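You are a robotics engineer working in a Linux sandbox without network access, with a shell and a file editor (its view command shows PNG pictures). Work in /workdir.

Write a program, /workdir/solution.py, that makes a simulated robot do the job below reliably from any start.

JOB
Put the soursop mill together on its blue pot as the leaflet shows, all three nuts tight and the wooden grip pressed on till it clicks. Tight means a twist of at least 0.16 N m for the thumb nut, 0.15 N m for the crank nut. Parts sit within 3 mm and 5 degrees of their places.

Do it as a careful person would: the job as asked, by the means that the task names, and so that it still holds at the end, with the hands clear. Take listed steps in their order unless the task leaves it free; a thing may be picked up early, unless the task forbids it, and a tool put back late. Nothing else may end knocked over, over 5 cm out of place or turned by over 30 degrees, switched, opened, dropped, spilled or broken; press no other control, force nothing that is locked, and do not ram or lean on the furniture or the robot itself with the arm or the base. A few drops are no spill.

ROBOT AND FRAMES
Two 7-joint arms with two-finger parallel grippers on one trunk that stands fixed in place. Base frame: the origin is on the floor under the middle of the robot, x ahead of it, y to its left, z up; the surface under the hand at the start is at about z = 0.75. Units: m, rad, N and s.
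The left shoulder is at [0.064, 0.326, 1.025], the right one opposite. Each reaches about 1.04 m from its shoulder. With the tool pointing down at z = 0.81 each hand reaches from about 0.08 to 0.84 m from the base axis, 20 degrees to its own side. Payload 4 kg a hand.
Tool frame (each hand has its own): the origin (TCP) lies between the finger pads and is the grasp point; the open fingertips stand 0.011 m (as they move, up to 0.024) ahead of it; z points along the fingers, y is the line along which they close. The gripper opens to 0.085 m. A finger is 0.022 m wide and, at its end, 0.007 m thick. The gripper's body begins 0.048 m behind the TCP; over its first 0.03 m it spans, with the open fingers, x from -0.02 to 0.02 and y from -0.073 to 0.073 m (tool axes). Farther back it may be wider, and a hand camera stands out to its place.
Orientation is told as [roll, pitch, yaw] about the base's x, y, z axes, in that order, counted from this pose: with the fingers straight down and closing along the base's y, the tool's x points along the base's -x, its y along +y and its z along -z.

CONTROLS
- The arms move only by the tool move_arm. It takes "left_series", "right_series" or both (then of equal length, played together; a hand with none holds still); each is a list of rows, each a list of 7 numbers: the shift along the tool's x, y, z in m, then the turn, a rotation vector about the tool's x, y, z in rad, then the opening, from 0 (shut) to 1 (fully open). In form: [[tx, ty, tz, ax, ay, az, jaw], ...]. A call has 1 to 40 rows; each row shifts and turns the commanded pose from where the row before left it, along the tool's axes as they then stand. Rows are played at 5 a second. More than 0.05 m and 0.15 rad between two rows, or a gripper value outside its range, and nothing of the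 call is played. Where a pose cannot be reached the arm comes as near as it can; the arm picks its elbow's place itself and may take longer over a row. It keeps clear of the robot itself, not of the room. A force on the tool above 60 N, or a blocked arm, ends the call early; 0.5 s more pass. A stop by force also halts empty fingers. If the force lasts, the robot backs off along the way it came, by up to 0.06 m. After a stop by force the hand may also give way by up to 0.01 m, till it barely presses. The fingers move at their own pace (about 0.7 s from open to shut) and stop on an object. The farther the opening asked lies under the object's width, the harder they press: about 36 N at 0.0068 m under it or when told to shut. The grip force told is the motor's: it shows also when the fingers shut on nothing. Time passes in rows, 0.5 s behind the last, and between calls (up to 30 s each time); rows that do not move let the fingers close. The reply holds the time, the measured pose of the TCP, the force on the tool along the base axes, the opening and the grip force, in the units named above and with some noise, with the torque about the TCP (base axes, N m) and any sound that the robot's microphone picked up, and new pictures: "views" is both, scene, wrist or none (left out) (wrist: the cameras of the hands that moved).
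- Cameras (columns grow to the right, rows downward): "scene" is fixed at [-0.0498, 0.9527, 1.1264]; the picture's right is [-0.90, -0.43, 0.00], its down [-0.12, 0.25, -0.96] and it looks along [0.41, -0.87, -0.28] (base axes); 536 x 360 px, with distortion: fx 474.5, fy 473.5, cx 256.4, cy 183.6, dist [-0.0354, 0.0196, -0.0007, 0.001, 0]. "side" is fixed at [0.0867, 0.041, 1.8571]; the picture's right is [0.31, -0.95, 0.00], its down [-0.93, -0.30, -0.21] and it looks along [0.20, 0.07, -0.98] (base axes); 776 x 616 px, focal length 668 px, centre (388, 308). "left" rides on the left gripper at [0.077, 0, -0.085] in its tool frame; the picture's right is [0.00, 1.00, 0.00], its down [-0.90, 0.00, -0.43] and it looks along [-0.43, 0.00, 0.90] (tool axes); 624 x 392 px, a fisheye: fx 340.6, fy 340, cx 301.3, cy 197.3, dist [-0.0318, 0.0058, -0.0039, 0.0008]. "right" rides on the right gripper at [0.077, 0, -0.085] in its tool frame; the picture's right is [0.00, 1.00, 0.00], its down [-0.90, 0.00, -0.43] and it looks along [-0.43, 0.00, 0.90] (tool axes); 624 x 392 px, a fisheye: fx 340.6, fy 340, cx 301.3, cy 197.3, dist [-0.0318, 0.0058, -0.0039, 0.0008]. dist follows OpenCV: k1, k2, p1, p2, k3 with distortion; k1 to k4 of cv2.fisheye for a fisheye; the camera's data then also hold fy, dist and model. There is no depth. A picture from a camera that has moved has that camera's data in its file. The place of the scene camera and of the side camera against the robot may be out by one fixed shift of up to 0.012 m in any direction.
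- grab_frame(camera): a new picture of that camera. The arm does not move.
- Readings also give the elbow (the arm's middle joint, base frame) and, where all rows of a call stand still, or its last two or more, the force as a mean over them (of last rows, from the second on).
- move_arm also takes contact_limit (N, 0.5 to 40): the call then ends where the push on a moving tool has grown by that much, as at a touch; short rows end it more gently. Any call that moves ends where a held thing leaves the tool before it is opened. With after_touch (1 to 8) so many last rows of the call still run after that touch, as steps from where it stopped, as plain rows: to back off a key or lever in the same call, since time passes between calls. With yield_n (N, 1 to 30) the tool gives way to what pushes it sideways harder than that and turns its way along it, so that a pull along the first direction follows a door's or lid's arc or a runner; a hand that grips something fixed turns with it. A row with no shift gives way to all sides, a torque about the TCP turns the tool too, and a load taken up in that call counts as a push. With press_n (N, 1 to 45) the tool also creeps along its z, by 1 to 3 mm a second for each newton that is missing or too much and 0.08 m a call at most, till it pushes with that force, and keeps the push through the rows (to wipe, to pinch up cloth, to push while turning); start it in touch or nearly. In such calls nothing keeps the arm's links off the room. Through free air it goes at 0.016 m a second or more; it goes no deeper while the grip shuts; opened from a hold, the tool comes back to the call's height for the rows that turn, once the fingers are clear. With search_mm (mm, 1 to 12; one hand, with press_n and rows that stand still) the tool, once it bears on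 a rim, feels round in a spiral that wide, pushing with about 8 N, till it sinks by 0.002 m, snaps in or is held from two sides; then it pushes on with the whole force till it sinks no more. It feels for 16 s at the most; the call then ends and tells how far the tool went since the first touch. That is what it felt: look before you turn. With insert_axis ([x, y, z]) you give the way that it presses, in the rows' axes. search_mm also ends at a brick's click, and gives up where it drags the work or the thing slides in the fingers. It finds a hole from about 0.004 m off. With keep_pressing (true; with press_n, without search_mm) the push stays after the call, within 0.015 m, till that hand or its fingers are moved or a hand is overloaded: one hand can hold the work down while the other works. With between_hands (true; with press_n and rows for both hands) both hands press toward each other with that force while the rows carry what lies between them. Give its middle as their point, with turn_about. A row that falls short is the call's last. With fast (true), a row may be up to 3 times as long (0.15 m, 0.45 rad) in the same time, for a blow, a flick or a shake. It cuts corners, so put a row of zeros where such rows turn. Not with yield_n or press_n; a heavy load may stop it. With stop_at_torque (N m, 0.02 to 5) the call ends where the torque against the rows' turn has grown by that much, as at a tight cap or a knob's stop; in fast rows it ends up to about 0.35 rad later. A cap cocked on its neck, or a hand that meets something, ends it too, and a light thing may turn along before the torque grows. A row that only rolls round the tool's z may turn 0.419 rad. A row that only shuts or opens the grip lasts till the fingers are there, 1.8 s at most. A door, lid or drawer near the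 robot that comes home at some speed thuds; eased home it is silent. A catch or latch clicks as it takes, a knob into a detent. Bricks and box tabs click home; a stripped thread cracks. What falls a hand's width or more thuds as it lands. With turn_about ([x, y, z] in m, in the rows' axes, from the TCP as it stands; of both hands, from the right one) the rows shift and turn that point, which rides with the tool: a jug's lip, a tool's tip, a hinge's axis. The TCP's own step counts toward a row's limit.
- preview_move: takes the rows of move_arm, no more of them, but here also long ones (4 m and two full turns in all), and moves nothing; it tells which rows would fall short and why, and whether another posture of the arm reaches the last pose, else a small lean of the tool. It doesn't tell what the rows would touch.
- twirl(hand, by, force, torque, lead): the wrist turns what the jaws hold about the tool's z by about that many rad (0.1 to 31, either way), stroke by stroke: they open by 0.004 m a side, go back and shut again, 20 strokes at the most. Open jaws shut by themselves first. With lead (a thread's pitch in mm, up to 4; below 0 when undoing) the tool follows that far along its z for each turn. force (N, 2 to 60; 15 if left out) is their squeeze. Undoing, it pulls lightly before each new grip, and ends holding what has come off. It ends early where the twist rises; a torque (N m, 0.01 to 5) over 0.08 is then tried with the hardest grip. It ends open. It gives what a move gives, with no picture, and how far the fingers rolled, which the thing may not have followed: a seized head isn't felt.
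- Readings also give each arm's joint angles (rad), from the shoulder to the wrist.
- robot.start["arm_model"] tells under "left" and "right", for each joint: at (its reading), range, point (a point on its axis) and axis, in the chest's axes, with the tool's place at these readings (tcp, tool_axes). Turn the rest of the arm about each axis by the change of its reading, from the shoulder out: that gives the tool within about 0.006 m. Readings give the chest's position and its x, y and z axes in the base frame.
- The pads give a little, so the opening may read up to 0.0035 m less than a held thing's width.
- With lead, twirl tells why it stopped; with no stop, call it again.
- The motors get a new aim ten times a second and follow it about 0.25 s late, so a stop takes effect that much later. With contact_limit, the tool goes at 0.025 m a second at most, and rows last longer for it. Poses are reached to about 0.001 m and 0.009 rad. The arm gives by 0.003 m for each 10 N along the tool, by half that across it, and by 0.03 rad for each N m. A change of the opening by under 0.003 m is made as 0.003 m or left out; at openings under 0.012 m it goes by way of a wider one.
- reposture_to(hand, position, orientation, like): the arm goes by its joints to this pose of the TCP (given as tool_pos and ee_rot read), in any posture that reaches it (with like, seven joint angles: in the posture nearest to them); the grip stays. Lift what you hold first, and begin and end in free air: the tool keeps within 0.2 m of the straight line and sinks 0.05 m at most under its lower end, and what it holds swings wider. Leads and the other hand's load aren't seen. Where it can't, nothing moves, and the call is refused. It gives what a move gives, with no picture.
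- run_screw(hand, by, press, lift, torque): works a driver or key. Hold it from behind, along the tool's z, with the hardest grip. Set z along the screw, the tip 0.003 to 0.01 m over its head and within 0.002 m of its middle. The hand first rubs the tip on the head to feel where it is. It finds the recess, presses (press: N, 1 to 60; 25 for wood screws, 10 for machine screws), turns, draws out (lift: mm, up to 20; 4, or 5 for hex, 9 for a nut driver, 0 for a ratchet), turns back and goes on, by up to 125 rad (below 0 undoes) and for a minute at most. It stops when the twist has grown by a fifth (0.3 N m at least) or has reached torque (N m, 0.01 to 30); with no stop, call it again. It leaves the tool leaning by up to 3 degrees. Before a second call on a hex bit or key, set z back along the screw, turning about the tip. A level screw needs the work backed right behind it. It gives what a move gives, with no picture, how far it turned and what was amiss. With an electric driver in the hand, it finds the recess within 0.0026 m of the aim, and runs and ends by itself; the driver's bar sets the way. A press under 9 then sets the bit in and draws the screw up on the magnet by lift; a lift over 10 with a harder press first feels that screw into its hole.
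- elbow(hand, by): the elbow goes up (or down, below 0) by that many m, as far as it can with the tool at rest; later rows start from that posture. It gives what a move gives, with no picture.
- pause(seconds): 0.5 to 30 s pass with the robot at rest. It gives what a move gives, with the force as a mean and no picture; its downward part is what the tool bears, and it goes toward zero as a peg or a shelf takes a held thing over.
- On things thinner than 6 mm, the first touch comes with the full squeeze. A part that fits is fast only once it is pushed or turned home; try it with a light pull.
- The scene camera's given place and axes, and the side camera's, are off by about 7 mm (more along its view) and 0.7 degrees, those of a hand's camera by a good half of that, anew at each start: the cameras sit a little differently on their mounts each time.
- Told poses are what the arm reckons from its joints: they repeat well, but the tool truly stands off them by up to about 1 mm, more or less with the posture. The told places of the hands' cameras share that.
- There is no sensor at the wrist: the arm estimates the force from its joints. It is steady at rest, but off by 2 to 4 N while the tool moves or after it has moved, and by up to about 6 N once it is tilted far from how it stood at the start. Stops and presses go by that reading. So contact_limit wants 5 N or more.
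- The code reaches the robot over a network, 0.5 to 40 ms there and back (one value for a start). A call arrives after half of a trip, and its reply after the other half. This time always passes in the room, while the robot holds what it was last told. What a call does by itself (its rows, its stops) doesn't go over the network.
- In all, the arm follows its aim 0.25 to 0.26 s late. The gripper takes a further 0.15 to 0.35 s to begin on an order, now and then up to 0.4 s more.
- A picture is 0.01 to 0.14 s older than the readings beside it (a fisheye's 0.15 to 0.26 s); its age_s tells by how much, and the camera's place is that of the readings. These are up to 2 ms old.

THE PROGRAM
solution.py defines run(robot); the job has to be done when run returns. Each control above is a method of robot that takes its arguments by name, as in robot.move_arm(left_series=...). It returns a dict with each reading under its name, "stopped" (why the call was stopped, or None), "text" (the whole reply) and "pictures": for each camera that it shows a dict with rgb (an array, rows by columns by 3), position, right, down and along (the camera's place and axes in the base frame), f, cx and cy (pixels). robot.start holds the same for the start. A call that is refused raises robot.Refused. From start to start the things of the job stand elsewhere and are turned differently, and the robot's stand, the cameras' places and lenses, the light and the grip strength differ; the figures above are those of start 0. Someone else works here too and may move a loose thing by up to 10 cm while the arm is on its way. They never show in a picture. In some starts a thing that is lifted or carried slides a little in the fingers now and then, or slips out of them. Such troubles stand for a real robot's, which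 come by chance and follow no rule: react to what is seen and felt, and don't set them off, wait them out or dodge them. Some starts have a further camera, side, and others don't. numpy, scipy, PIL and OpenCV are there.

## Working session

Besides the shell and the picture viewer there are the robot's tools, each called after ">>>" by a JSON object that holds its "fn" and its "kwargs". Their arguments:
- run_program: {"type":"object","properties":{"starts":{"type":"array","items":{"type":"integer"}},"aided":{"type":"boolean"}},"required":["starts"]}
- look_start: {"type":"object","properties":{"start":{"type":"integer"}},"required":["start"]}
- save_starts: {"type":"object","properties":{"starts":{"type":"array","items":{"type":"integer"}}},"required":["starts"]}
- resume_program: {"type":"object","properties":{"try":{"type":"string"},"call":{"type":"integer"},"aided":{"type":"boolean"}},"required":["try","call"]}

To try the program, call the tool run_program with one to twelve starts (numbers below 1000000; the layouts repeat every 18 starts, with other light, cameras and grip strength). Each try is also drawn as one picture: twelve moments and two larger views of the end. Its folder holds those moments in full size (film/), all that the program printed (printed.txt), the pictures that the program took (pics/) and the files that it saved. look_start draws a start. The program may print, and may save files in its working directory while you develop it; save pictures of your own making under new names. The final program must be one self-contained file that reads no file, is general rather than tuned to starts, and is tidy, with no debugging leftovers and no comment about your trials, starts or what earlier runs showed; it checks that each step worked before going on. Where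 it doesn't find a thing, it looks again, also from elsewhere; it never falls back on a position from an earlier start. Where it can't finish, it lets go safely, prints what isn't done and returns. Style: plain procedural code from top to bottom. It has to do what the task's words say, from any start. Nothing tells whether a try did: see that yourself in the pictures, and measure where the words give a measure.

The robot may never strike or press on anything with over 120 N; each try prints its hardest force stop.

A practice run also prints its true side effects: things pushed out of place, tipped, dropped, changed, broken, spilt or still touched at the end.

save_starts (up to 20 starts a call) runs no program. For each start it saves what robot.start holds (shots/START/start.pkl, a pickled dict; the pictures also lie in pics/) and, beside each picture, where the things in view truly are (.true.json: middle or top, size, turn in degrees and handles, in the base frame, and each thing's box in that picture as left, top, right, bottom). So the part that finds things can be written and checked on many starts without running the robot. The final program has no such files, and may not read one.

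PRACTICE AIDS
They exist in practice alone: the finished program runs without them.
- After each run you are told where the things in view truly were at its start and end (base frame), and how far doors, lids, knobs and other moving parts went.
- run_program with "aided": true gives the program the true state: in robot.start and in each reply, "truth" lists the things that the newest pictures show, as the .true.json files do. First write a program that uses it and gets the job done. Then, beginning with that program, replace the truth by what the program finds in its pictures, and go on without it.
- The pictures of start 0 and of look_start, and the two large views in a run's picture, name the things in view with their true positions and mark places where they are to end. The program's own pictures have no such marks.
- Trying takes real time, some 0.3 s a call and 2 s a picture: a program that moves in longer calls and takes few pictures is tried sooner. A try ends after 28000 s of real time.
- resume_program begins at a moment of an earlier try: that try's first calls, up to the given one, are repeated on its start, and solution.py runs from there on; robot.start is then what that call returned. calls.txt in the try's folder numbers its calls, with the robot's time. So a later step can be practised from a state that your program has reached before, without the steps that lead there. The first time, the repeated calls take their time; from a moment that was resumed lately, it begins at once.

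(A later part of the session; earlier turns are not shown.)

```bash
cd /workdir && cat src/a_head.py src/f_arm.py
```

```text
"""Assemble the soursop mill on its blue pot, in the order of the leaflet.

Parts are found with the hand cameras: colour and outline give a first guess, then the edges of a
3-D model are fitted to several views. A pose is a 4 x 4 matrix; units are m, rad, N and s.
"""
from itertools import product
from types import SimpleNamespace

import cv2
import numpy as np
from scipy import ndimage
from scipy.spatial import cKDTree
from scipy.spatial.transform import Rotation

MM = 0.001
TABLE = 0.750
BOARD = 0.758
RAILS = 0.768
UP = np.array([0.0, 0.0, 1.0])
HANDS = ("left", "right")
BOARDS = ("left board", "right board")

S = SimpleNamespace()  # the robot, its last readings and what is known of the room


class Trouble(Exception):
    """A step did not work."""


# ---------------------------------------------------------------- poses

def unit(v):
    v = np.asarray(v, float)
    return v / (np.linalg.norm(v, axis=-1, keepdims=True) + 1e-12)


def wrap(angle, period=2 * np.pi):
    return (angle + period / 2) % period - period / 2


def heading(angle):
    return np.array([np.cos(angle), np.sin(angle), 0.0])


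def azimuth(v):
    return np.arctan2(v[1], v[0])


def pose(position=(0, 0, 0), turn=(0, 0, 0)):
    """A pose from a position and a rotation vector or matrix."""
    T = np.eye(4)
    turn = np.array(turn, float)
    T[:3, :3] = turn if turn.ndim == 2 else cv2.Rodrigues(turn)[0]
    T[:3, 3] = position
    return T


def inv(T):
    return np.linalg.inv(T)


def apply(T, points):
    return np.asarray(points) @ T[:3, :3].T + T[:3, 3]


def turn_of(T):
    return Rotation.from_matrix(T[:3, :3]).as_rotvec()


def shifted(T, by):
    return pose(T[:3, 3] + by, T[:3, :3])


def turned(T, turn, about):
    """T turned about a point of the base frame."""
    return pose(about, turn) @ pose(-np.asarray(about)) @ T


def tilt(T):
    return np.arccos(np.clip(T[2, 2], -1, 1))


def levelled(T, to=0.0):
    """T with its z axis set upright, or to this tilt, by the shortest turn."""
    return turned(T, unit(np.cross(T[:3, 2], UP) + 1e-7 * T[:3, 0]) * (tilt(T) - to), T[:3, 3])


def spun(T, angle):
    """T turned about its own z axis."""
    return T @ pose(turn=UP * angle)


def gap(A, B):
    return np.linalg.norm(A[:3, 3] - B[:3, 3])


# ---------------------------------------------------------------- arms

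DOWN = pose(turn=(0, np.pi, 0))
OPEN = 0.085
WRIST = 0.3094
CAMERA_SLANT = 0.4448
CAMERA = pose([0.0769, 0, -0.0844], (0, -CAMERA_SLANT, 0)) @ pose(turn=UP * np.pi / 2)


def note(reply):
    S.now.update(reply)
    S.clicked |= any(sound in str(reply.get("heard")) for sound in ("snap", "click"))
    return reply


def reading(hand, name):
    return np.array(S.now[f"{hand}_{name}"], float)


def lose_aim(hand):
    """After a call that moves the hand by its own lights, its pose has to stand in for its aim."""
    S.aim[hand], S.samples[hand] = tool(hand), 0


def tool(hand):
    """The measured pose of the TCP."""
    turn = Rotation.from_euler("xyz", reading(hand, "ee_rot")).as_matrix()
    return pose(reading(hand, "tool_pos"), turn @ DOWN[:3, :3])


def down_at(position, yaw=np.pi):
    return pose(position, UP * yaw) @ DOWN


HOME = {"left": down_at([0.36, 0.5, 1.15]), "right": down_at([0.36, -0.36, 1.15])}
EASY = np.array([0.2, 0.0, 1.2])  # a part is easy to stand up when its top points here


def other(hand):
    return HANDS[hand == "left"]


def width_of(hand):
    return float(reading(hand, "grip_width"))


def reach_of_tips(width):
    """How far the fingertips stand ahead of the TCP at this opening."""
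    return np.sqrt(0.05715 ** 2 - (width / 2 - 0.0049) ** 2) - 0.0321


def forward(hand, joints):
    """The tool's pose, and a point and the direction of each joint's axis."""
    model = S.arms[hand]
    R, t = np.eye(3), np.zeros(3)
    points, axes = [], []
    for axis, point, change in zip(model["axis"], model["point"], joints - model["at"]):
        points.append(R @ point + t)
        axes.append(R @ axis)
        R = R @ cv2.Rodrigues(axis * change)[0]
        t = points[-1] - R @ point
    chest = np.array(S.now["chest position"])
    return pose(R @ model["tcp"] + t + chest, R @ model["tool_axes"].T), np.array(points) + chest, np.array(axes)


def solve_joints(hand, goal, joints, free=np.ones(7)):
    """The joint angles that reach the goal with the least change, or None."""
    for _ in range(20):
        T, points, axes = forward(hand, joints)
        error = np.r_[goal[:3, 3] - T[:3, 3], 0.3 * turn_of(goal @ inv(T))]
        if np.abs(error).max() < 2e-4:
            return joints
        J = np.c_[np.cross(axes, T[:3, 3] - points), 0.3 * axes].T * free
        step = J.T @ np.linalg.solve(J @ J.T + 2e-5 * np.eye(6), error)
        joints = joints + step * min(1.0, 0.6 / np.abs(step).max())
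    return None


def links(points):
    """Points along the arm, given those of its joints."""
    return np.vstack([np.linspace(points[1], points[3], 8), np.linspace(points[3], points[5], 6), points[6]])


def allowed(hand, joints, margin=0.08):
    """Within the joints' ranges, with the elbow high, and the links off the wall, the trunk and the resting arm."""
    low, high = S.arms[hand]["range"].T
    if joints is None or (joints < low + margin).any() or (joints > high - margin).any():
        return False
    points = forward(hand, joints)[1]
    return (points[3:, 1].min() > S.wall + 0.075 and points[3:6, 2].min() > TABLE + 0.15 and points[5, 0] > 0.15
            and np.linalg.norm(links(points)[:, None] - S.resting[other(hand)], axis=2).min() > 0.09 + margin)


def shoulder(hand):
    return S.arms[hand]["point"][1] + S.now["chest position"]


def in_reach(hand, T):
    return 0.25 < np.linalg.norm(apply(T, -UP * WRIST) - shoulder(hand)) < 0.7325


def posture(hand, goal):
    """(strain, joints) of an easy elbow-up posture for the goal, or None."""
    if not in_reach(hand, goal):
        return None
    wrist = apply(goal, -UP * WRIST) - shoulder(hand)
    best = None
    for swivel in (0.0, 0.5, -0.5, 1.0, -1.0):
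        if best and best[0] < abs(swivel) + 0.3:
            break
        seed = np.array([azimuth(wrist) * S.arms[hand]["axis"][0, 2], 0.6, swivel, 1.4, 0.0, 1.1, 0.0])
        seed[6] = -turn_of(inv(forward(hand, seed)[0]) @ goal)[2]
        found = solve_joints(hand, goal, seed, np.array([1, 1, 0, 1, 1, 1, 1]))
        if found is None:
            continue
        for joints in (wrap(found), wrap(found * [1, 1, 1, 1, 1, -1, 1] + [0, 0, 0, 0, np.pi, 0, np.pi])):
            strain = (abs(swivel) + 0.5 * abs(joints[4]) + 4 * max(0, 0.35 - abs(joints[5]))
                      + 2 * max(0, abs(joints[6]) - 2.4) + 2 * max(0, 0.45 - joints[3]))
            if allowed(hand, joints) and (best is None or strain < best[0]):
                best = (strain, joints)
    return best


def between(A, B, count):
    """Even steps from A (left out) to B."""
    turn = turn_of(B @ inv(A))
    return [shifted(turned(A, turn * s, A[:3, 3]), (B[:3, 3] - A[:3, 3]) * s) for s in np.arange(1, count + 1) / count]


def step_count(A, B, shift=0.04, turn=0.13):
    return int(max(1, np.ceil(gap(A, B) / shift), np.ceil(np.linalg.norm(turn_of(inv(A) @ B)) / turn)))


def follow(hand, joints, goal):
    """The joints at the end of a straight move to the goal, or None if the arm cannot keep to it."""
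    start = forward(hand, joints)[0]
    for T in between(start, goal, step_count(start, goal, 0.06, 0.3)):
        joints = solve_joints(hand, T, joints)
        if not allowed(hand, joints, 0.04):
            return None
    return joints


# ---------------------------------------------------------------- keeping clear

def hand_boxes(width):
    """Boxes (low corner, high corner) around the half of the hand with y > 0, in the tool's frame."""
    y, tip = width / 2 / MM, reach_of_tips(width) / MM
    return MM * np.array([
        [[-11, y, tip - 38], [11, y + 7.5, tip]],
        [[-11, y, tip - 38], [11, y + 14, tip - 10]],
        [[-19, y, tip - 55], [19, y + 28, tip - 32]],
        [[-20, y * 0.8, -70], [20, max(y + 33, 54), tip - 52]],
        [[-20, 0, -100], [20, 64 + y / 4.5, -48]],
        [[-44, 0, -320], [44, 44, -70]],
        [[55, 0, -125], [100, 20, -66]],
        [[0, 0, -180], [95, 50, -120]]])


def hand_points(width, count=2):
    """A lattice of points in each of the hand's boxes, on both of its sides."""
    shares = np.indices([count] * 3).reshape(3, -1).T / (count - 1)
    low, high = hand_boxes(width).transpose(1, 0, 2)[:, :, None]
    half = low + shares * (high - low)
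    return np.stack([half, half * [1, -1, 1]], 1)


def floor_under(points, margin=0.002):
    """The height of the table, or of a board that is taken as wider by the margin, under each point."""
    height = np.full(len(points), TABLE)
    for name in BOARDS:
        if name in S.places:
            height[(np.abs(apply(inv(S.places[name]), points)[:, :2]) < np.add([0.154, 0.134], margin)).all(1)] = BOARD
    return height


def obstacles(*left_out):
    """Points on all the things whose places are known."""
    clouds = [apply(T, PARTS[name].cloud) for name, T in S.places.items() if name not in left_out + BOARDS]
    return np.vstack(clouds + [np.zeros((1, 3))])


def distance_to_hand(T, width, points):
    local = apply(inv(T), points)
    local = local[(np.abs(local[:, :2]) < 0.15).all(1) & (local[:, 2] < 0.08)]
    local[:, 1] = np.abs(local[:, 1])
    boxes = hand_boxes(width)
    outside = np.maximum(np.maximum(boxes[:, None, 0] - local, local - boxes[:, None, 1]), 0)
    return np.sqrt((outside ** 2).sum(2).min(initial=0.05 ** 2))


def clearance(T, width, points):
    """The least distance from the hand at T to the points, the wall and the table."""
    outer = apply(T, hand_points(width).reshape(-1, 3))
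    return min(distance_to_hand(T, width, points), outer[:, 1].min() - S.wall, (outer[:, 2] - floor_under(outer)).min())


def way_is_clear(hand, poses, margin=0.012):
    """Whether the hand, with what it holds, keeps off everything at each of the poses."""
    points = np.r_[obstacles(), apply(tool(other(hand)), hand_points(width_of(other(hand)), 5).reshape(-1, 3))]
    for T in poses:
        if clearance(T, width_of(hand), points) < margin:
            return False
        if S.held[hand]:
            load = apply(T @ S.held[hand].pose, PARTS[S.held[hand].name].cloud)
            near = points[(np.abs(points - load.mean(0)) < np.ptp(load, axis=0) + 0.03).all(1)]
            if load[:, 2].min() < BOARD + margin or len(near) and cKDTree(near).query(load[::3])[0].min() < margin:
                return False
    return True


# ---------------------------------------------------------------- moving

def check_load(hand):
    """Make sure that what the hand has taken is still between its fingers."""
    load = S.held[hand]
    if load and (width_of(hand) < max(0.5 * load.width, 0.001) or "left the tool" in (S.now["stopped"] or "")):
        S.held[hand] = None
        raise Trouble(f"the {load.name} slipped out of the fingers")


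def play(hand, poses, **options):
    """Take the hand through the poses, one row each. Returns why it was stopped, or None."""
    for first in range(0, len(poses), 40):
        rows = []
        for T in poses[first:first + 40]:
            step = inv(S.aim[hand]) @ T
            rows.append([*map(float, step[:3, 3]), *map(float, turn_of(step)), float(S.opening[hand] / OPEN)])
            S.aim[hand] = T
        reply = note(S.robot.move_arm(**{hand + "_series": rows}, views="none", **options))
        if reply["stopped"] or "press_n" in options or "yield_n" in options:
            lose_aim(hand)
        check_load(hand)
        if reply["stopped"]:
            return reply["stopped"]
    return None


def move(hand, goal, step=0.04, **options):
    """A straight move, with a short last row, which the arm follows most exactly. Returns why it was stopped."""
    start = S.aim[hand]
    count, fine = step_count(start, goal, step), step_count(start, goal, 0.004, 0.04)
    poses = between(start, goal, count)
    if fine > 2 * count:
        poses.insert(-1, between(start, goal, fine)[-2])
    return play(hand, poses, **options)


def rest(seconds=0.5):
    note(S.robot.pause(seconds=seconds))


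def glide(hand, goal, step=0.04):
    """A straight move through free air, ending at rest. The readings refine the aim, which is not told."""
    stopped = move(hand, goal, step)
    if stopped:
        raise Trouble(f"the {hand} hand met something: {stopped}")
    rest()
    S.samples[hand] = min(S.samples[hand] + 1, 4)
    S.aim[hand] = between(goal, tool(hand), S.samples[hand])[0]
    if gap(goal, tool(hand)) > 0.005:
        S.aim[hand] = tool(hand)
        raise Trouble(f"the {hand} hand fell short of {goal[:3, 3].round(3)}")


def set_opening(hand, width):
    """Open or shut the fingers; returns the width that they come to."""
    S.opening[hand] = float(np.clip(width, 0, OPEN))
    play(hand, [S.aim[hand]] * 3)
    return width_of(hand)


def prepare(hand, width):
    """Set the opening of the empty hand, after rising as far as the fingers need for that."""
    here, points = tool(hand), obstacles()
    rise = next((up for up in (0, 0.02, 0.04, 0.07) if clearance(shifted(here, UP * up), width, points) > 0.012), 0.1)
    if rise:
        glide(hand, shifted(S.aim[hand], UP * rise))
    set_opening(hand, width)


def swing(hand, goal, first, last, splits=2):
    """Go to the goal by the joints, from the first posture to the last; in halves where the arm refuses the whole."""
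    angles = Rotation.from_matrix(goal[:3, :3] @ DOWN[:3, :3]).as_euler("xyz")
    try:
        reply = note(S.robot.reposture_to(hand=hand, position=goal[:3, 3].tolist(), orientation=angles.tolist(),
                                          like=last.tolist()))
    except S.robot.Refused:
        middle = (first + last) / 2
        return (splits > 0 and swing(hand, forward(hand, middle)[0], first, middle, splits - 1)
                and swing(hand, goal, middle, last, splits - 1))
    lose_aim(hand)
    check_load(hand)
    if reply["stopped"]:
        raise Trouble(f"the {hand} arm met something: {reply['stopped']}")
    return True


def joint_way(first, last):
    return np.linspace(first, last, int(np.abs(last - first).max() / 0.06) + 3)[1:-1]


def travel(hand, goal):
    """Go to the goal in an easy posture, rising on the way as far as is needed; False if there is no clear way."""
    start, here = tool(hand), reading(hand, "joint angles")
    last = posture(hand, goal)
    if last is None:
        return False
    straight = follow(hand, here, goal) if step_count(start, goal) < 15 or gap(start, goal) < 0.1 else None
    if (straight is not None and np.abs(straight - last[1]).max() < 0.5
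            and way_is_clear(hand, between(start, goal, 2 * step_count(start, goal))[:-1])):
        glide(hand, goal)
        return True
    for height in min(start[2, 3], goal[2, 3]) + np.array([0, 0.03, 0.06, 0.1, 0.14, 0.19, 0.25]):
        raised, over = (shifted(T, UP * max(0, height - T[2, 3])) for T in (start, goal))
        first, second = follow(hand, here, raised), follow(hand, last[1], over)
        if gap(start, raised) < MM:
            first = here
        if first is None or second is None:
            continue
        if not way_is_clear(hand, [forward(hand, joints)[0] for joints in joint_way(first, second)] + between(goal, over, 4)):
            continue
        if gap(start, raised) > MM:
            glide(hand, raised)
        if swing(hand, over, first, second):
            glide(hand, goal) if gap(goal, over) > MM else rest()
            return True
        start, here = tool(hand), reading(hand, "joint angles")
    return False


def detour(hand, goal):
    """Swing to some posture, found by trial, from which the way to the goal is clear; False if there is none."""
    here, last = reading(hand, "joint angles"), posture(hand, goal)
    for spread in np.linspace(0.05, 0.6, 400 if last else 0):
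        via = here + (last[1] - here) * S.chance.uniform(0, 1, 7) + S.chance.normal(0, spread, 7)
        way = np.r_[joint_way(here, via), joint_way(via, last[1])]
        if (all(allowed(hand, joints, 0.02) for joints in [via, *way[len(way) // 4::3]])
                and way_is_clear(hand, (forward(hand, joints)[0] for joints in way[:-3]), 0.008)
                and swing(hand, forward(hand, via)[0], here, via)):
            return True
        here = reading(hand, "joint angles")
    return False


def go(hand, goal):
    """Travel to the goal, by a detour or by way of the hand's resting place if need be."""
    if not (travel(hand, goal) or detour(hand, goal) and travel(hand, goal)
            or (travel(hand, HOME[hand]) or detour(hand, HOME[hand])) and travel(hand, goal)):
        raise Trouble(f"no clear way for the {hand} hand to {goal[:3, 3].round(3)}")


def park(hand):
    if gap(tool(hand), HOME[hand]) > 0.02:
        go(hand, HOME[hand])


def begin(robot):
    S.robot, S.now = robot, dict(robot.start)
    S.arms = {hand: {key: np.array(value, float) for key, value in robot.start["arm_model"][hand].items()}
              for hand in HANDS}
    S.aim = {hand: tool(hand) for hand in HANDS}
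    S.samples = {hand: 0 for hand in HANDS}
    S.opening = {hand: OPEN for hand in HANDS}
    S.held = {hand: None for hand in HANDS}
    S.mount = {hand: np.eye(4) for hand in HANDS}
    S.places, S.mounted, S.fast, S.wrong, S.wall = {}, [], [], [], -0.49
    S.before, S.troubled, S.clicked = None, False, False
    S.searches, S.chance = dict.fromkeys(SEATS, 0), np.random.default_rng(0)
    S.resting = {hand: np.zeros((1, 3)) for hand in HANDS}
    S.resting = {hand: links(forward(hand, posture(hand, HOME[hand])[1])[1]) for hand in HANDS}
```

```bash
cd /workdir && cat src/g_look.py src/h_find.py
```

```text
# ---------------------------------------------------------------- looking

def mask_fingers(view, width):
    """Mark the pixels that the hand's own fingers hide."""
    for points in hand_points(width, 3)[:5].reshape(10, -1, 3):
        pixels = np.round(project(view, apply(view.tool, points))).astype(np.int32)
        cv2.fillConvexPoly(view.usable, cv2.convexHull(pixels), 0)
    view.usable[view.rgb.max(2) == 0] = 0
    view.usable = cv2.erode(view.usable, np.ones((5, 5), np.uint8), borderValue=0)


def without(view, things):
    """The view without the pixels that show these (name, pose)s."""
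    covered = np.zeros_like(view.usable)
    for name, T in things:
        part = PARTS[name]
        front = ((apply(inv(T), view.pose[:3, 3]) - part.triangles[:, 0]) * part.normals).sum(1) > 0
        for triangle in np.round(project(view, apply(T, part.triangles[front]))).astype(np.int32):
            cv2.fillConvexPoly(covered, triangle, 1)
    return SimpleNamespace(**{**vars(view), "usable": view.usable * (1 - cv2.dilate(covered, np.ones((5, 5))))})


def over_pot(point):
    return np.hypot(*(point - S.places["pot"][:3, 3])[:2]) < 0.07


def painted_out(views, *kept):
    """The views without the known things, save those named, and the mill if one of them lies in it."""
    if any(name in S.places and over_pot(middle_of(name)) for name in kept):
        kept += ("pot", *S.mounted)
    return [without(view, [thing for thing in S.places.items() if thing[0] not in kept + BOARDS]) for view in views]


def look(hand):
    """A view through the camera of the hand, which has to be at rest."""
    view = make_view(S.robot.grab_frame(camera=hand)["pictures"][hand], tool(hand), S.mount[hand])
    mask_fingers(view, width_of(hand))
    return view


def aimed_at(target, yaw, slant, distance):
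    """The tool pose at which the camera looks at the target, at this slant from the vertical."""
    T = down_at((0, 0, 0), yaw) @ pose(turn=(0, CAMERA_SLANT - slant, 0))
    camera = T @ CAMERA
    return shifted(T, target - camera[:3, 2] * distance - camera[:3, 3])


def look_at(hand, target, viewpoints, distance):
    """Views of the target from as near each (yaw, slant) as the arm and the room allow."""
    changes = sorted(((a, b, c) for a in (0, 0.35, -0.35, 0.7, -0.7) for b in (0, 0.2, -0.2, 0.4, -0.4)
                      for c in (0, 0.025, 0.05, 0.09)), key=lambda x: abs(x[0]) + 1.5 * abs(x[1]) + 9 * x[2])
    views = []
    for yaw, slant in viewpoints:
        for turn, lean, farther in changes:
            T = aimed_at(target, yaw + turn, slant + lean, distance + farther)
            if way_is_clear(hand, [T], 0.015) and travel(hand, T):
                views.append(look(hand))
                break
    return views


def circle(hand, target, distance):
    """Views from three sides with the hand upright over the target, so that the camera's errors cancel."""
    park(other(hand))
    if S.opening[hand] < 0.07:
        prepare(hand, OPEN)
    yaws = np.pi + np.array([-1.5, 0, 1.5]) * np.sign(tool(hand)[1, 0] or 1) * -1
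    return look_at(hand, target, [(yaw, CAMERA_SLANT) for yaw in yaws], distance)


def survey(hand, again=0):
    """Views of the hand's half of the table from above; each time again, from other places."""
    park(other(hand))
    side, views = 1 if hand == "left" else -1, []
    for x, y in ((0.36, 0.36), (0.58, 0.36), (0.58, 0.18), (0.56, 0.0), (0.36, 0.12)):
        target = [x, 0.05 + side * y, TABLE] + heading(2.4 * again) * [0.02, 0.06, 0] * (again > 0)
        if travel(hand, aimed_at(target, np.pi, 0.15, 0.39)):
            views.append(look(hand))
    return views


def calibrate(hand, overviews):
    """Measure how the camera sits on the hand, by the pot's rim; returns whether the views agree."""
    park(other(hand))
    tour = np.radians([(90, 5), (90, 40), (180, 30), (270, 40), (270, 5)])
    views = look_at(hand, apply(S.places["pot"], UP * 0.068), tour, 0.2)
    S.places["pot"], S.mount[hand] = fit_mount(hand, S.places["pot"], views)
    for view in overviews:
        view.pose = view.tool @ CAMERA @ S.mount[hand]
    agreeing = [view for view in overviews if match("rim", S.places["pot"], [view], spread=3) > 0.3]
    S.places["pot"], S.mount[hand] = fit_mount(hand, S.places["pot"], views + agreeing)
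    for view in overviews:
        view.pose = view.tool @ CAMERA @ S.mount[hand]
    return len(views) >= 3 and min(match("rim", S.places["pot"], [view]) for view in views) > 0.35


# ---------------------------------------------------------------- how a part lies

WAYS = {  # degrees: the tilts at which a part rests on a flat top, others at which it may be found, and its spins
    "left board": ([0], [], range(-32, 33, 4)), "right board": ([0], [], range(-32, 33, 4)),
    "leaflet": ([0], [], range(-24, 25, 2)), "hopper": ([0], [8, 16], range(0, 180, 6)),
    "sieve": ([0], [10, 20], [0]), "rotor": ([0], [15, 30, 45, 105], range(0, 180, 15)),
    "spring": ([0, 90], [], [0]), "bush": ([0, 90], [15, 30, 45, 65], [0]), "bar": ([0], [6, 25], range(0, 180, 5)),
    "first thumb nut": ([0, 180], [25, 45, 65, 90, 135], [0]), "second thumb nut": ([0, 180], [25, 45, 65, 90, 135], [0]),
    "crank": ([0, 90], [18, 36, 165], range(0, 360, 12)), "crank nut": ([0], [25, 45, 65, 90, 140, 170], [0, 30]),
    "grip": ([0, 85], [68, 102], [0]),
}


def lying_poses(name, lean):
    """Poses in which the part may lie on the plane z = 0 at this tilt, with its middle over the origin."""
    part, poses = PARTS[name], []
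    for way in np.linspace(0, 2 * np.pi, max(1, round(24 * np.sin(lean))), endpoint=False):
        for spin in np.radians(WAYS[name][2]):
            T = pose(turn=heading(way) * lean) @ pose(turn=UP * spin)
            height = apply(T, part.cloud)[:, 2]
            if name != "crank" or np.ptp(height) < 0.045:
                poses.append(shifted(T, -apply(T, part.middle) * [1, 1, 0] - UP * min(0, height.min())))
    return poses


def edge_field(view, blur):
    """The view's edge directions, spread over the pixels near them."""
    field = cv2.GaussianBlur(view.edges * view.usable[..., None], (0, 0), blur)
    return field / (np.hypot(field[..., :1], field[..., 1:]) + np.float32(0.5 / blur + 0.1))


def doubled(normals):
    """Directions in a picture with their angles doubled, as its edges are told."""
    x, y = normals.T
    return np.c_[x ** 2 - y ** 2, 2 * x * y]


def best_shifted(part, poses, views, step, reach, heights, keep):
    """The few of the poses that suit the views best, each shifted to where it suits them best."""
    side = np.arange(-round(reach / step), round(reach / step) + 1) * step
    shifts = np.stack(np.meshgrid(side, side, heights), -1).reshape(-1, 3)
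    middle = apply(poses[0], part.middle)
    fields = [edge_field(view, max(0.8, 0.8 * step * view.focal[0] / np.linalg.norm(middle - view.pose[:3, 3])))
              for view in views]
    moves = [project(view, middle + shifts) - project(view, middle) for view in views]
    found = []
    for T in poses:
        scores = []
        for view, field, move in zip(views, fields, moves):
            index, weights = contour(part, T, view, 48)
            pixels, n = pixels_and_normals(view, apply(T, part.points[index]), part.tangents[index] @ T[:3, :3].T)
            wanted = doubled(n) * (weights / (weights.sum() + 0.1))[:, None]
            scores.append(sample(field, pixels + move[:, None]).reshape(len(move), -1) @ wanted.ravel())
        scores = np.sqrt(np.maximum(scores, 0) + 0.05).sum(0)
        found.append((scores.max(), shifted(T, shifts[scores.argmax()])))
    return [T for _, T in sorted(found, key=lambda x: -x[0])[:keep]]


def misfit(name, T):
    """How far the part at T would float over all that could bear it, or be sunk in the table or a board."""
    points = apply(T, PARTS[name].cloud)
    height = (points[:, 2] - floor_under(points, -0.003)).min()
    if height < 0.003:
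        return -height
    return min(height, cKDTree(points).query(obstacles(name), distance_upper_bound=0.02)[0].min())


def along_coils(T, view):
    """How well the edges that the view shows on the spring run round its axis (-1 to 1)."""
    points = apply(T, PARTS["spring"].cloud)
    pixels, n = pixels_and_normals(view, points, unit(np.cross(T[:3, 2], points - T[:3, 3])))
    return (sample(edge_field(view, 1.0), pixels) * doubled(n)).sum(1).mean()


def merit(name, T, views):
    """How well the pose suits every one of the views, and what the part lies on."""
    scores = [match(name, T, [view]) for view in views]
    coils = min(along_coils(T, view) for view in views) - 0.15 if name == "spring" else 0
    return (match(name, T, views) + np.mean(np.sqrt(scores)) ** 2) / 2 + coils - 15 * max(0, misfit(name, T) - 0.003)


def scan(name, views, point, reach):
    """(merit, pose) of the part's likeliest pose with its middle near the point, at or a little over a level."""
    part, (resting, leaning, _) = PARTS[name], WAYS[name]
    levels = TABLE + np.array([0.05, 0.056, 0.1155, 0.1215]) if over_pot(point) else np.array([TABLE, BOARD, RAILS])
    heights = np.arange(0, 0.075, 0.008) if over_pot(point) else np.arange(0, 0.013, 0.004)
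    step = float(np.clip(part.radius / 12, 0.0015, 0.008))
    spread = max(1.5, 1.2 * step * max(view.focal[0] / np.linalg.norm(point - view.pose[:3, 3]) for view in views))

    def fitted(poses, tipping, bonus=0.0):
        slack = [0.01, 0.01, 0.0003 + tipping / 30, tipping, tipping, 0.3]
        poses = [fit(name, T, views, slack, np.geomspace(spread, 1, 7)) for T in poses]
        return max(((merit(name, T, views) + bonus, T) for T in poses), key=lambda x: x[0])

    found = []
    for lean in resting + leaning:
        poses = [shifted(T, [point[0], point[1], levels[0]]) for T in lying_poses(name, np.radians(lean))]
        if lean in leaning:
            found.append(fitted(best_shifted(part, poses, views, step, reach, heights, 3), 0.3))
        for level in levels if lean in resting else ():
            found.append(fitted(best_shifted(part, poses, views, step, reach, [level - levels[0]], 2), 0.002, 0.05))
    best = max(found, key=lambda x: x[0])
    if leaning:
        middle, tips = apply(best[1], part.middle), np.radians(np.arange(-18, 19, 6))
        poses = [turned(best[1], best[1][:3, :3] @ [a, b, 0], middle) for a in tips for b in tips]
        found.append(fitted(best_shifted(part, poses, views, step / 2, 2.5 * step, step * np.arange(-2.5, 2.6, 0.5), 4), 0.3))
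    return max(found, key=lambda x: x[0])


def recognise(name, views, point, reach):
    """As scan, but of less merit where the other kind of brass part suits the views better."""
    score, T = scan(name, views, point, reach)
    rival = {"bush": "first thumb nut", "first thumb nut": "bush", "second thumb nut": "bush"}.get(name)
    if rival and score > 0.3 and rival not in S.mounted and (name == "bush" or rival not in S.places):
        score -= 2 * max(0, scan(rival, views, apply(T, PARTS[name].middle), 0.005)[0] - score)
    if name == "hopper":
        T = fit(name, best_spin("ears", T, views, [(PARTS[name], T)], 90), views, [0.001, 0.001, 0.0003, 0.002, 0.002, 0.05])
    if name in ("spring", "bush") and T[:3, 2] @ (EASY - T[:3, 3]) < 0:
        T = T @ pose(2 * PARTS[name].middle, (0, np.pi, 0))
    if len(WAYS[name][2]) == 1:
        T = spun(T, azimuth(T[2, :2]))
    return score, T


# ---------------------------------------------------------------- where the parts are

CELL = 0.002
GRID = np.stack(np.meshgrid(np.arange(0.2, 0.92, CELL), np.arange(-0.8, 0.7, CELL), indexing="ij"), -1)


def cells_at(z):
    return np.dstack([GRID, np.full(GRID.shape[:2], z)])


def ramp(value, low, high):
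    return np.clip((value - low) / (high - low), 0, 1)


def tones(rgb):
    """Logarithms of red over green, of green over blue, and of brightness."""
    r, g, b = np.log(rgb + 8).transpose(2, 0, 1)
    return np.dstack([r - g, g - b, np.maximum(np.maximum(r, g), b)])


def likeness(view, look_of):
    """For each pixel, how much it has this look (0 to 1). Colours are judged against the table's wood."""
    tone = tones(view.smooth)
    pixels = project(view, cells_at(TABLE)[65:300:4, 150:690:4])
    table = sample(tone, pixels[in_sight(view, pixels)])
    warm = table[(table[:, 0] > 0.12) & (table[:, 0] < 0.45)]
    red, yellow, light = (tone - (np.median(warm, axis=0) if len(warm) > 20 else [0.24, 0.32, 5.0])).transpose(2, 0, 1)
    grey = ramp(-red, 0.04, 0.14) * ramp(-yellow, 0.0, 0.12)
    slope = np.sqrt(sum(cv2.Sobel(tone, cv2.CV_32F, *order, scale=1 / 8) ** 2 for order in ((1, 0), (0, 1))) @ np.ones(3, np.float32))
    shade = cv2.medianBlur(np.uint8(np.clip(light * 80 + 150, 0, 255)), 31) / 80 - 150 / 80 - light
    alone = ramp(-cv2.blur(grey, (41, 41)), -0.55, -0.3)
    return {"busy": ramp(slope, 0.015, 0.06),
            "metal": ramp(slope, 0.015, 0.06) * cv2.dilate(grey, np.ones((3, 3))),
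            "pale": grey * ramp(light, -0.3, -0.05) * ramp(red, -0.5, -0.35),
            "dark": grey * ramp(-light, 0.2, 0.6),
            "steel": grey * np.maximum(ramp(shade, 0.0, 0.3), alone) * ramp(cv2.blur(slope, (3, 3)), 0.02, 0.08),
            "navy": ramp(-yellow, 0.2, 0.4) * ramp(-light, 0.1, 0.5),
            "blue": ramp(-yellow, 0.45, 0.6) * ramp(-red, 0.35, 0.5),
            "red": ramp(red, 0.4, 0.7),
            "brown": ramp(red - 0.3 * yellow, 0.04, 0.12) * ramp(-red, -0.45, -0.3),
            "brass": ramp(yellow - 1.5 * red, 0.12, 0.35) * ramp(yellow, -0.15, 0.05)}[look_of]


def seen_from_above(views, images, z):
    """The mean of the images, redrawn on the level plane at height z, and how well each cell of it is seen."""
    total, weight = 0, 0
    for view, image in zip(views, images):
        pixels, rays = project(view, cells_at(z)), cells_at(z) - view.pose[:3, 3]
        good = in_sight(view, pixels) * ramp(-unit(rays)[..., 2], 0.5, 0.85)
        total, weight = total + sample(image, pixels) * good, weight + good
    return (total / (weight + 1e-6)).astype(np.float32), np.minimum(weight * 3, 1).astype(np.float32)


def off_board_edges(z):
    cells = cells_at(z).reshape(-1, 3)
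    return (floor_under(cells, -0.006) == floor_under(cells, 0.008)).reshape(GRID.shape[:2])


def find_table(views):
    """The cells of the table's top before the leaflet. The wall stands at its right edge."""
    busy, seen = seen_from_above(views, [likeness(view, "busy") for view in views], TABLE)
    x, y = GRID[..., 0], GRID[..., 1]
    middle = S.places["right board"][:2, 3]
    edges = []
    for axis, span in enumerate((np.abs(y - middle[1] - 0.35) < 0.5, np.abs(x - middle[0] - 0.05) < 0.2)):
        weight = seen * span * off_board_edges(TABLE)
        line, share = GRID[..., axis].mean(1 - axis), (busy * weight).sum(1 - axis) / (weight.sum(1 - axis) + 10)
        edges.append(max(line[(share > 0.6) & (line < middle[axis] - 0.13)], default=middle[axis] - 0.2))
    S.wall = edges[1] - 0.008
    return ((x > edges[0] + 0.004) & (y > edges[1] + 0.004) & (y < edges[1] + 1.23)
            & (apply(inv(S.places["leaflet"]), cells_at(TABLE))[..., 0] < -0.105))


def contrast(value, seen, outline):
    """For each cell, by how much the value is greater inside an outline laid on it than just around that."""
    means = []
    for kernel in (outline <= 0, (outline > 0) & (outline < 0.012)):
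        total, weight = (cv2.filter2D(image, -1, kernel / kernel.sum(), borderType=0) for image in (value * seen, seen))
        means.append(total / (0.5 + 0.5 * weight))
    return cv2.GaussianBlur(means[0] - 0.7 * means[1], (0, 0), 1)


SIGNS = {  # a thing's look, the height at which that shows, and where: half sides of an oblong, radii from and to around it
    "pot": ("navy", 0.818, 0, 0, 0.073, 0.081), "leaflet": ("pale", TABLE, 0.012, 0.21, 0, 0),
    "left board": ("pale", BOARD, 0.154, 0.134, 0, 0), "right board": ("pale", BOARD, 0.154, 0.134, 0, 0),
    "hopper": ("metal", 0.8235, 0, 0, 0.075, 0.085), "sieve": ("metal", 0.761, 0, 0, 0, 0.046),
    "rotor": ("red", 0.768, 0, 0, 0, 0.045), "bar": ("blue", 0.772, 0.1, 0.012, 0, 0),
    "grip": ("brown", 0.771, 0, 0, 0, 0.016), "crank nut": ("dark", 0.769, 0, 0, 0, 0.013),
    "bush": ("brass", 0.763, 0, 0, 0, 0.011), "first thumb nut": ("brass", 0.769, 0, 0, 0, 0.012),
    "second thumb nut": ("brass", 0.769, 0, 0, 0, 0.012), "spring": ("steel", 0.767, 0, 0, 0, 0.009),
    "crank": ("metal", 0.768, 0.028, 0, 0, 0.017),
}


def likely_spots(name, views, where):
    """(likelihood, pose on the table)s, the likeliest first, at which the views show something with the thing's look."""
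    look_of, z, a, b, inner, outer = SIGNS[name]
    value, seen = seen_from_above(views, [likeness(view, look_of) for view in views], z)
    if look_of == "metal":
        seen *= off_board_edges(z)
    if look_of in ("metal", "steel"):
        big = obstacles(name, *(set(PARTS) - {"pot", "hopper", "rotor", "bar"}))
        seen *= (cKDTree(big[:, :2]).query(GRID, distance_upper_bound=0.008)[0] > 1) * ndimage.binary_erosion(where, iterations=4)
    size = np.hypot(a, b) + outer
    x, y = (np.indices([2 * round(size / CELL) + 15] * 2) - round(size / CELL) - 7) * CELL
    yaws = np.radians([spin for spin in WAYS[name][2] if spin < 180] if a else [0])
    away = [np.hypot(np.maximum(abs(x * c + y * s) - a, 0), np.maximum(abs(y * c - x * s) - b, 0)) for c, s, _ in map(heading, yaws)]
    scores = np.array([contrast(value, seen, np.maximum(inner - d, d - outer)) for d in away]) * where
    score = scores.max(0)
    peaks = (score == ndimage.maximum_filter(score, int(max(size, 0.02) / CELL) | 1)) & (score > max(0.02, 0.5 * score.max()))
    return [(score[i, j] / score.max(), pose([*GRID[i, j], TABLE], UP * yaws[scores[:, i, j].argmax()]))
            for i, j in sorted(np.argwhere(peaks), key=lambda ij: -score[tuple(ij)])]


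def best_views(views, point, count=3):
    """The views that show the point best."""
    def quality(view):
        ring = point + 0.02 * np.array([heading(a) for a in range(6)] + [np.zeros(3)])
        return in_sight(view, project(view, ring)).mean() / np.linalg.norm(point - view.pose[:3, 3]) ** 2

    return [view for view in sorted(views, key=quality, reverse=True)[:count] if quality(view) > 0]


def middle_of(name):
    return apply(S.places[name], PARTS[name].middle)


def take_stock(views, wanted=None, afresh=False):
    """Find each loose part, the wanted one first, that is not known or no longer where it was."""
    loose = sorted((name for name in SIGNS if name in SEATS and name not in S.mounted), key=lambda name: name != wanted)
    for name in loose:
        if name in S.places and (afresh and PARTS[name].radius < 0.045
                                 or match(name, S.places[name], best_views(views, middle_of(name)), spread=2) < 0.3):
            del S.places[name]
    for name in (name for name in loose if name not in S.places):
        unexplained, best = painted_out(views), 0.0
        for likely, spot in likely_spots(name, unexplained, S.table)[:5]:
            point = apply(spot, UP * (SIGNS[name][1] - TABLE))
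            own_side = (point[1] > S.places["pot"][1, 3]) == (SEATS[name][0] == "left")
            near, bonus = best_views(unexplained, point), 0.5 * likely * (name != "bush") + 0.35 * own_side
            if near and best < bonus + 0.55 and not any(n == name and np.hypot(*(point - p)[:2]) < 0.02 for n, p in S.wrong):
                score, T = recognise(name, near, point, 0.008 + 0.4 * min(PARTS[name].radius, 0.05))
                if score > 0.25 and score + bonus > best:
                    best, S.places[name] = score + bonus, T


def find_fittings(views):
    """Find the boards, the leaflet and the table's edges; returns whether they were seen."""
    x, y = (GRID - S.places["pot"][:2, 3]).transpose(2, 0, 1)
    for name, where in zip((*BOARDS, "leaflet"), (y > 0.15, y < -0.15, (x > 0.09) & (np.abs(y) < 0.25))):
        spots = likely_spots(name, views, where & (x < 0.1 + 0.3 * (name == "leaflet")))
        if not spots:
            return False
        S.places[name] = spots[0][1] @ pose([0.085, 0, 0]) if name == "leaflet" else fit(
            name, spots[0][1], views, [0.01, 0.01, 1e-4, 1e-4, 1e-4, 0.1], (6, 5, 4, 3, 2, 1.5, 1))
    S.places["stands"] = S.places["right board"]
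    S.table = find_table(painted_out(views))
    return all(match(name, S.places[name], best_views(views, middle_of(name))) > 0.2 for name in BOARDS)


def look_round():
    """Find the pot, set the cameras right by it, and find everything else."""
    for again in range(3):
        overviews = {hand: survey(hand, again) for hand in HANDS}
        views = overviews["left"] + overviews["right"]
        spots = likely_spots("pot", views, (np.abs(GRID - [0.53, 0.03]) < [0.25, 0.35]).all(2))
        if spots:
            S.places["pot"] = spots[0][1]
            if all(calibrate(hand, overviews[hand]) for hand in HANDS[::-1]) and find_fittings(views):
                take_stock(views)
                return True
    raise Trouble("the pot and the boards were not made out")


def locate(hand, name):
    """Measure from close by how a loose part and its neighbours lie; search the table and the mill if it is not there."""
    for again in range(4):
        if name in S.places:
            point, distance = middle_of(name), 0.14 + 0.9 * PARTS[name].radius
            views = circle(hand, point, distance)
            if len(views) < 2:
                views += circle(other(hand), point, distance)
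            score, T = recognise(name, painted_out(views, name), point, 0.05 if over_pot(point) else 0.012) if views else (0, None)
            if score > 0.33:
                S.places[name] = T
                for near in neighbours(name, 0.05):
                    if match(near, S.places[near], painted_out(views, near)) < 0.4:
                        score, T = recognise(near, painted_out(views, near), middle_of(near), 0.008)
                        S.places[near] = T if score > 0.4 else S.places[near]
                return
            del S.places[name]
            S.wrong.append((name, point))
        S.searches[name] += 1
        if S.searches[name] > 7:
            break
        take_stock(survey(other(hand), again) + survey(hand, again), name, again > 0)
        if PARTS[name].radius > 0.035 and (name not in S.places or again == 2):
            level = UP * (0.1155 if name in ("bar", "crank") else 0.055)
            S.places[name] = pose(apply(S.places["pot"], level) - PARTS[name].middle * [1, 1, 0])
    S.wrong.clear()
    raise Trouble(f"the {name} was not found")


def neighbours(name, within):
    """The loose parts that lie within this distance of a part, the nearest first."""
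    own = cKDTree(apply(S.places[name], PARTS[name].cloud))
    distance = {near: own.query(apply(T, PARTS[near].cloud))[0].min() for near, T in S.places.items()
                if near in SEATS and near not in S.mounted and near != name}
    return [near for near in sorted(distance, key=distance.get) if distance[near] < within]
```

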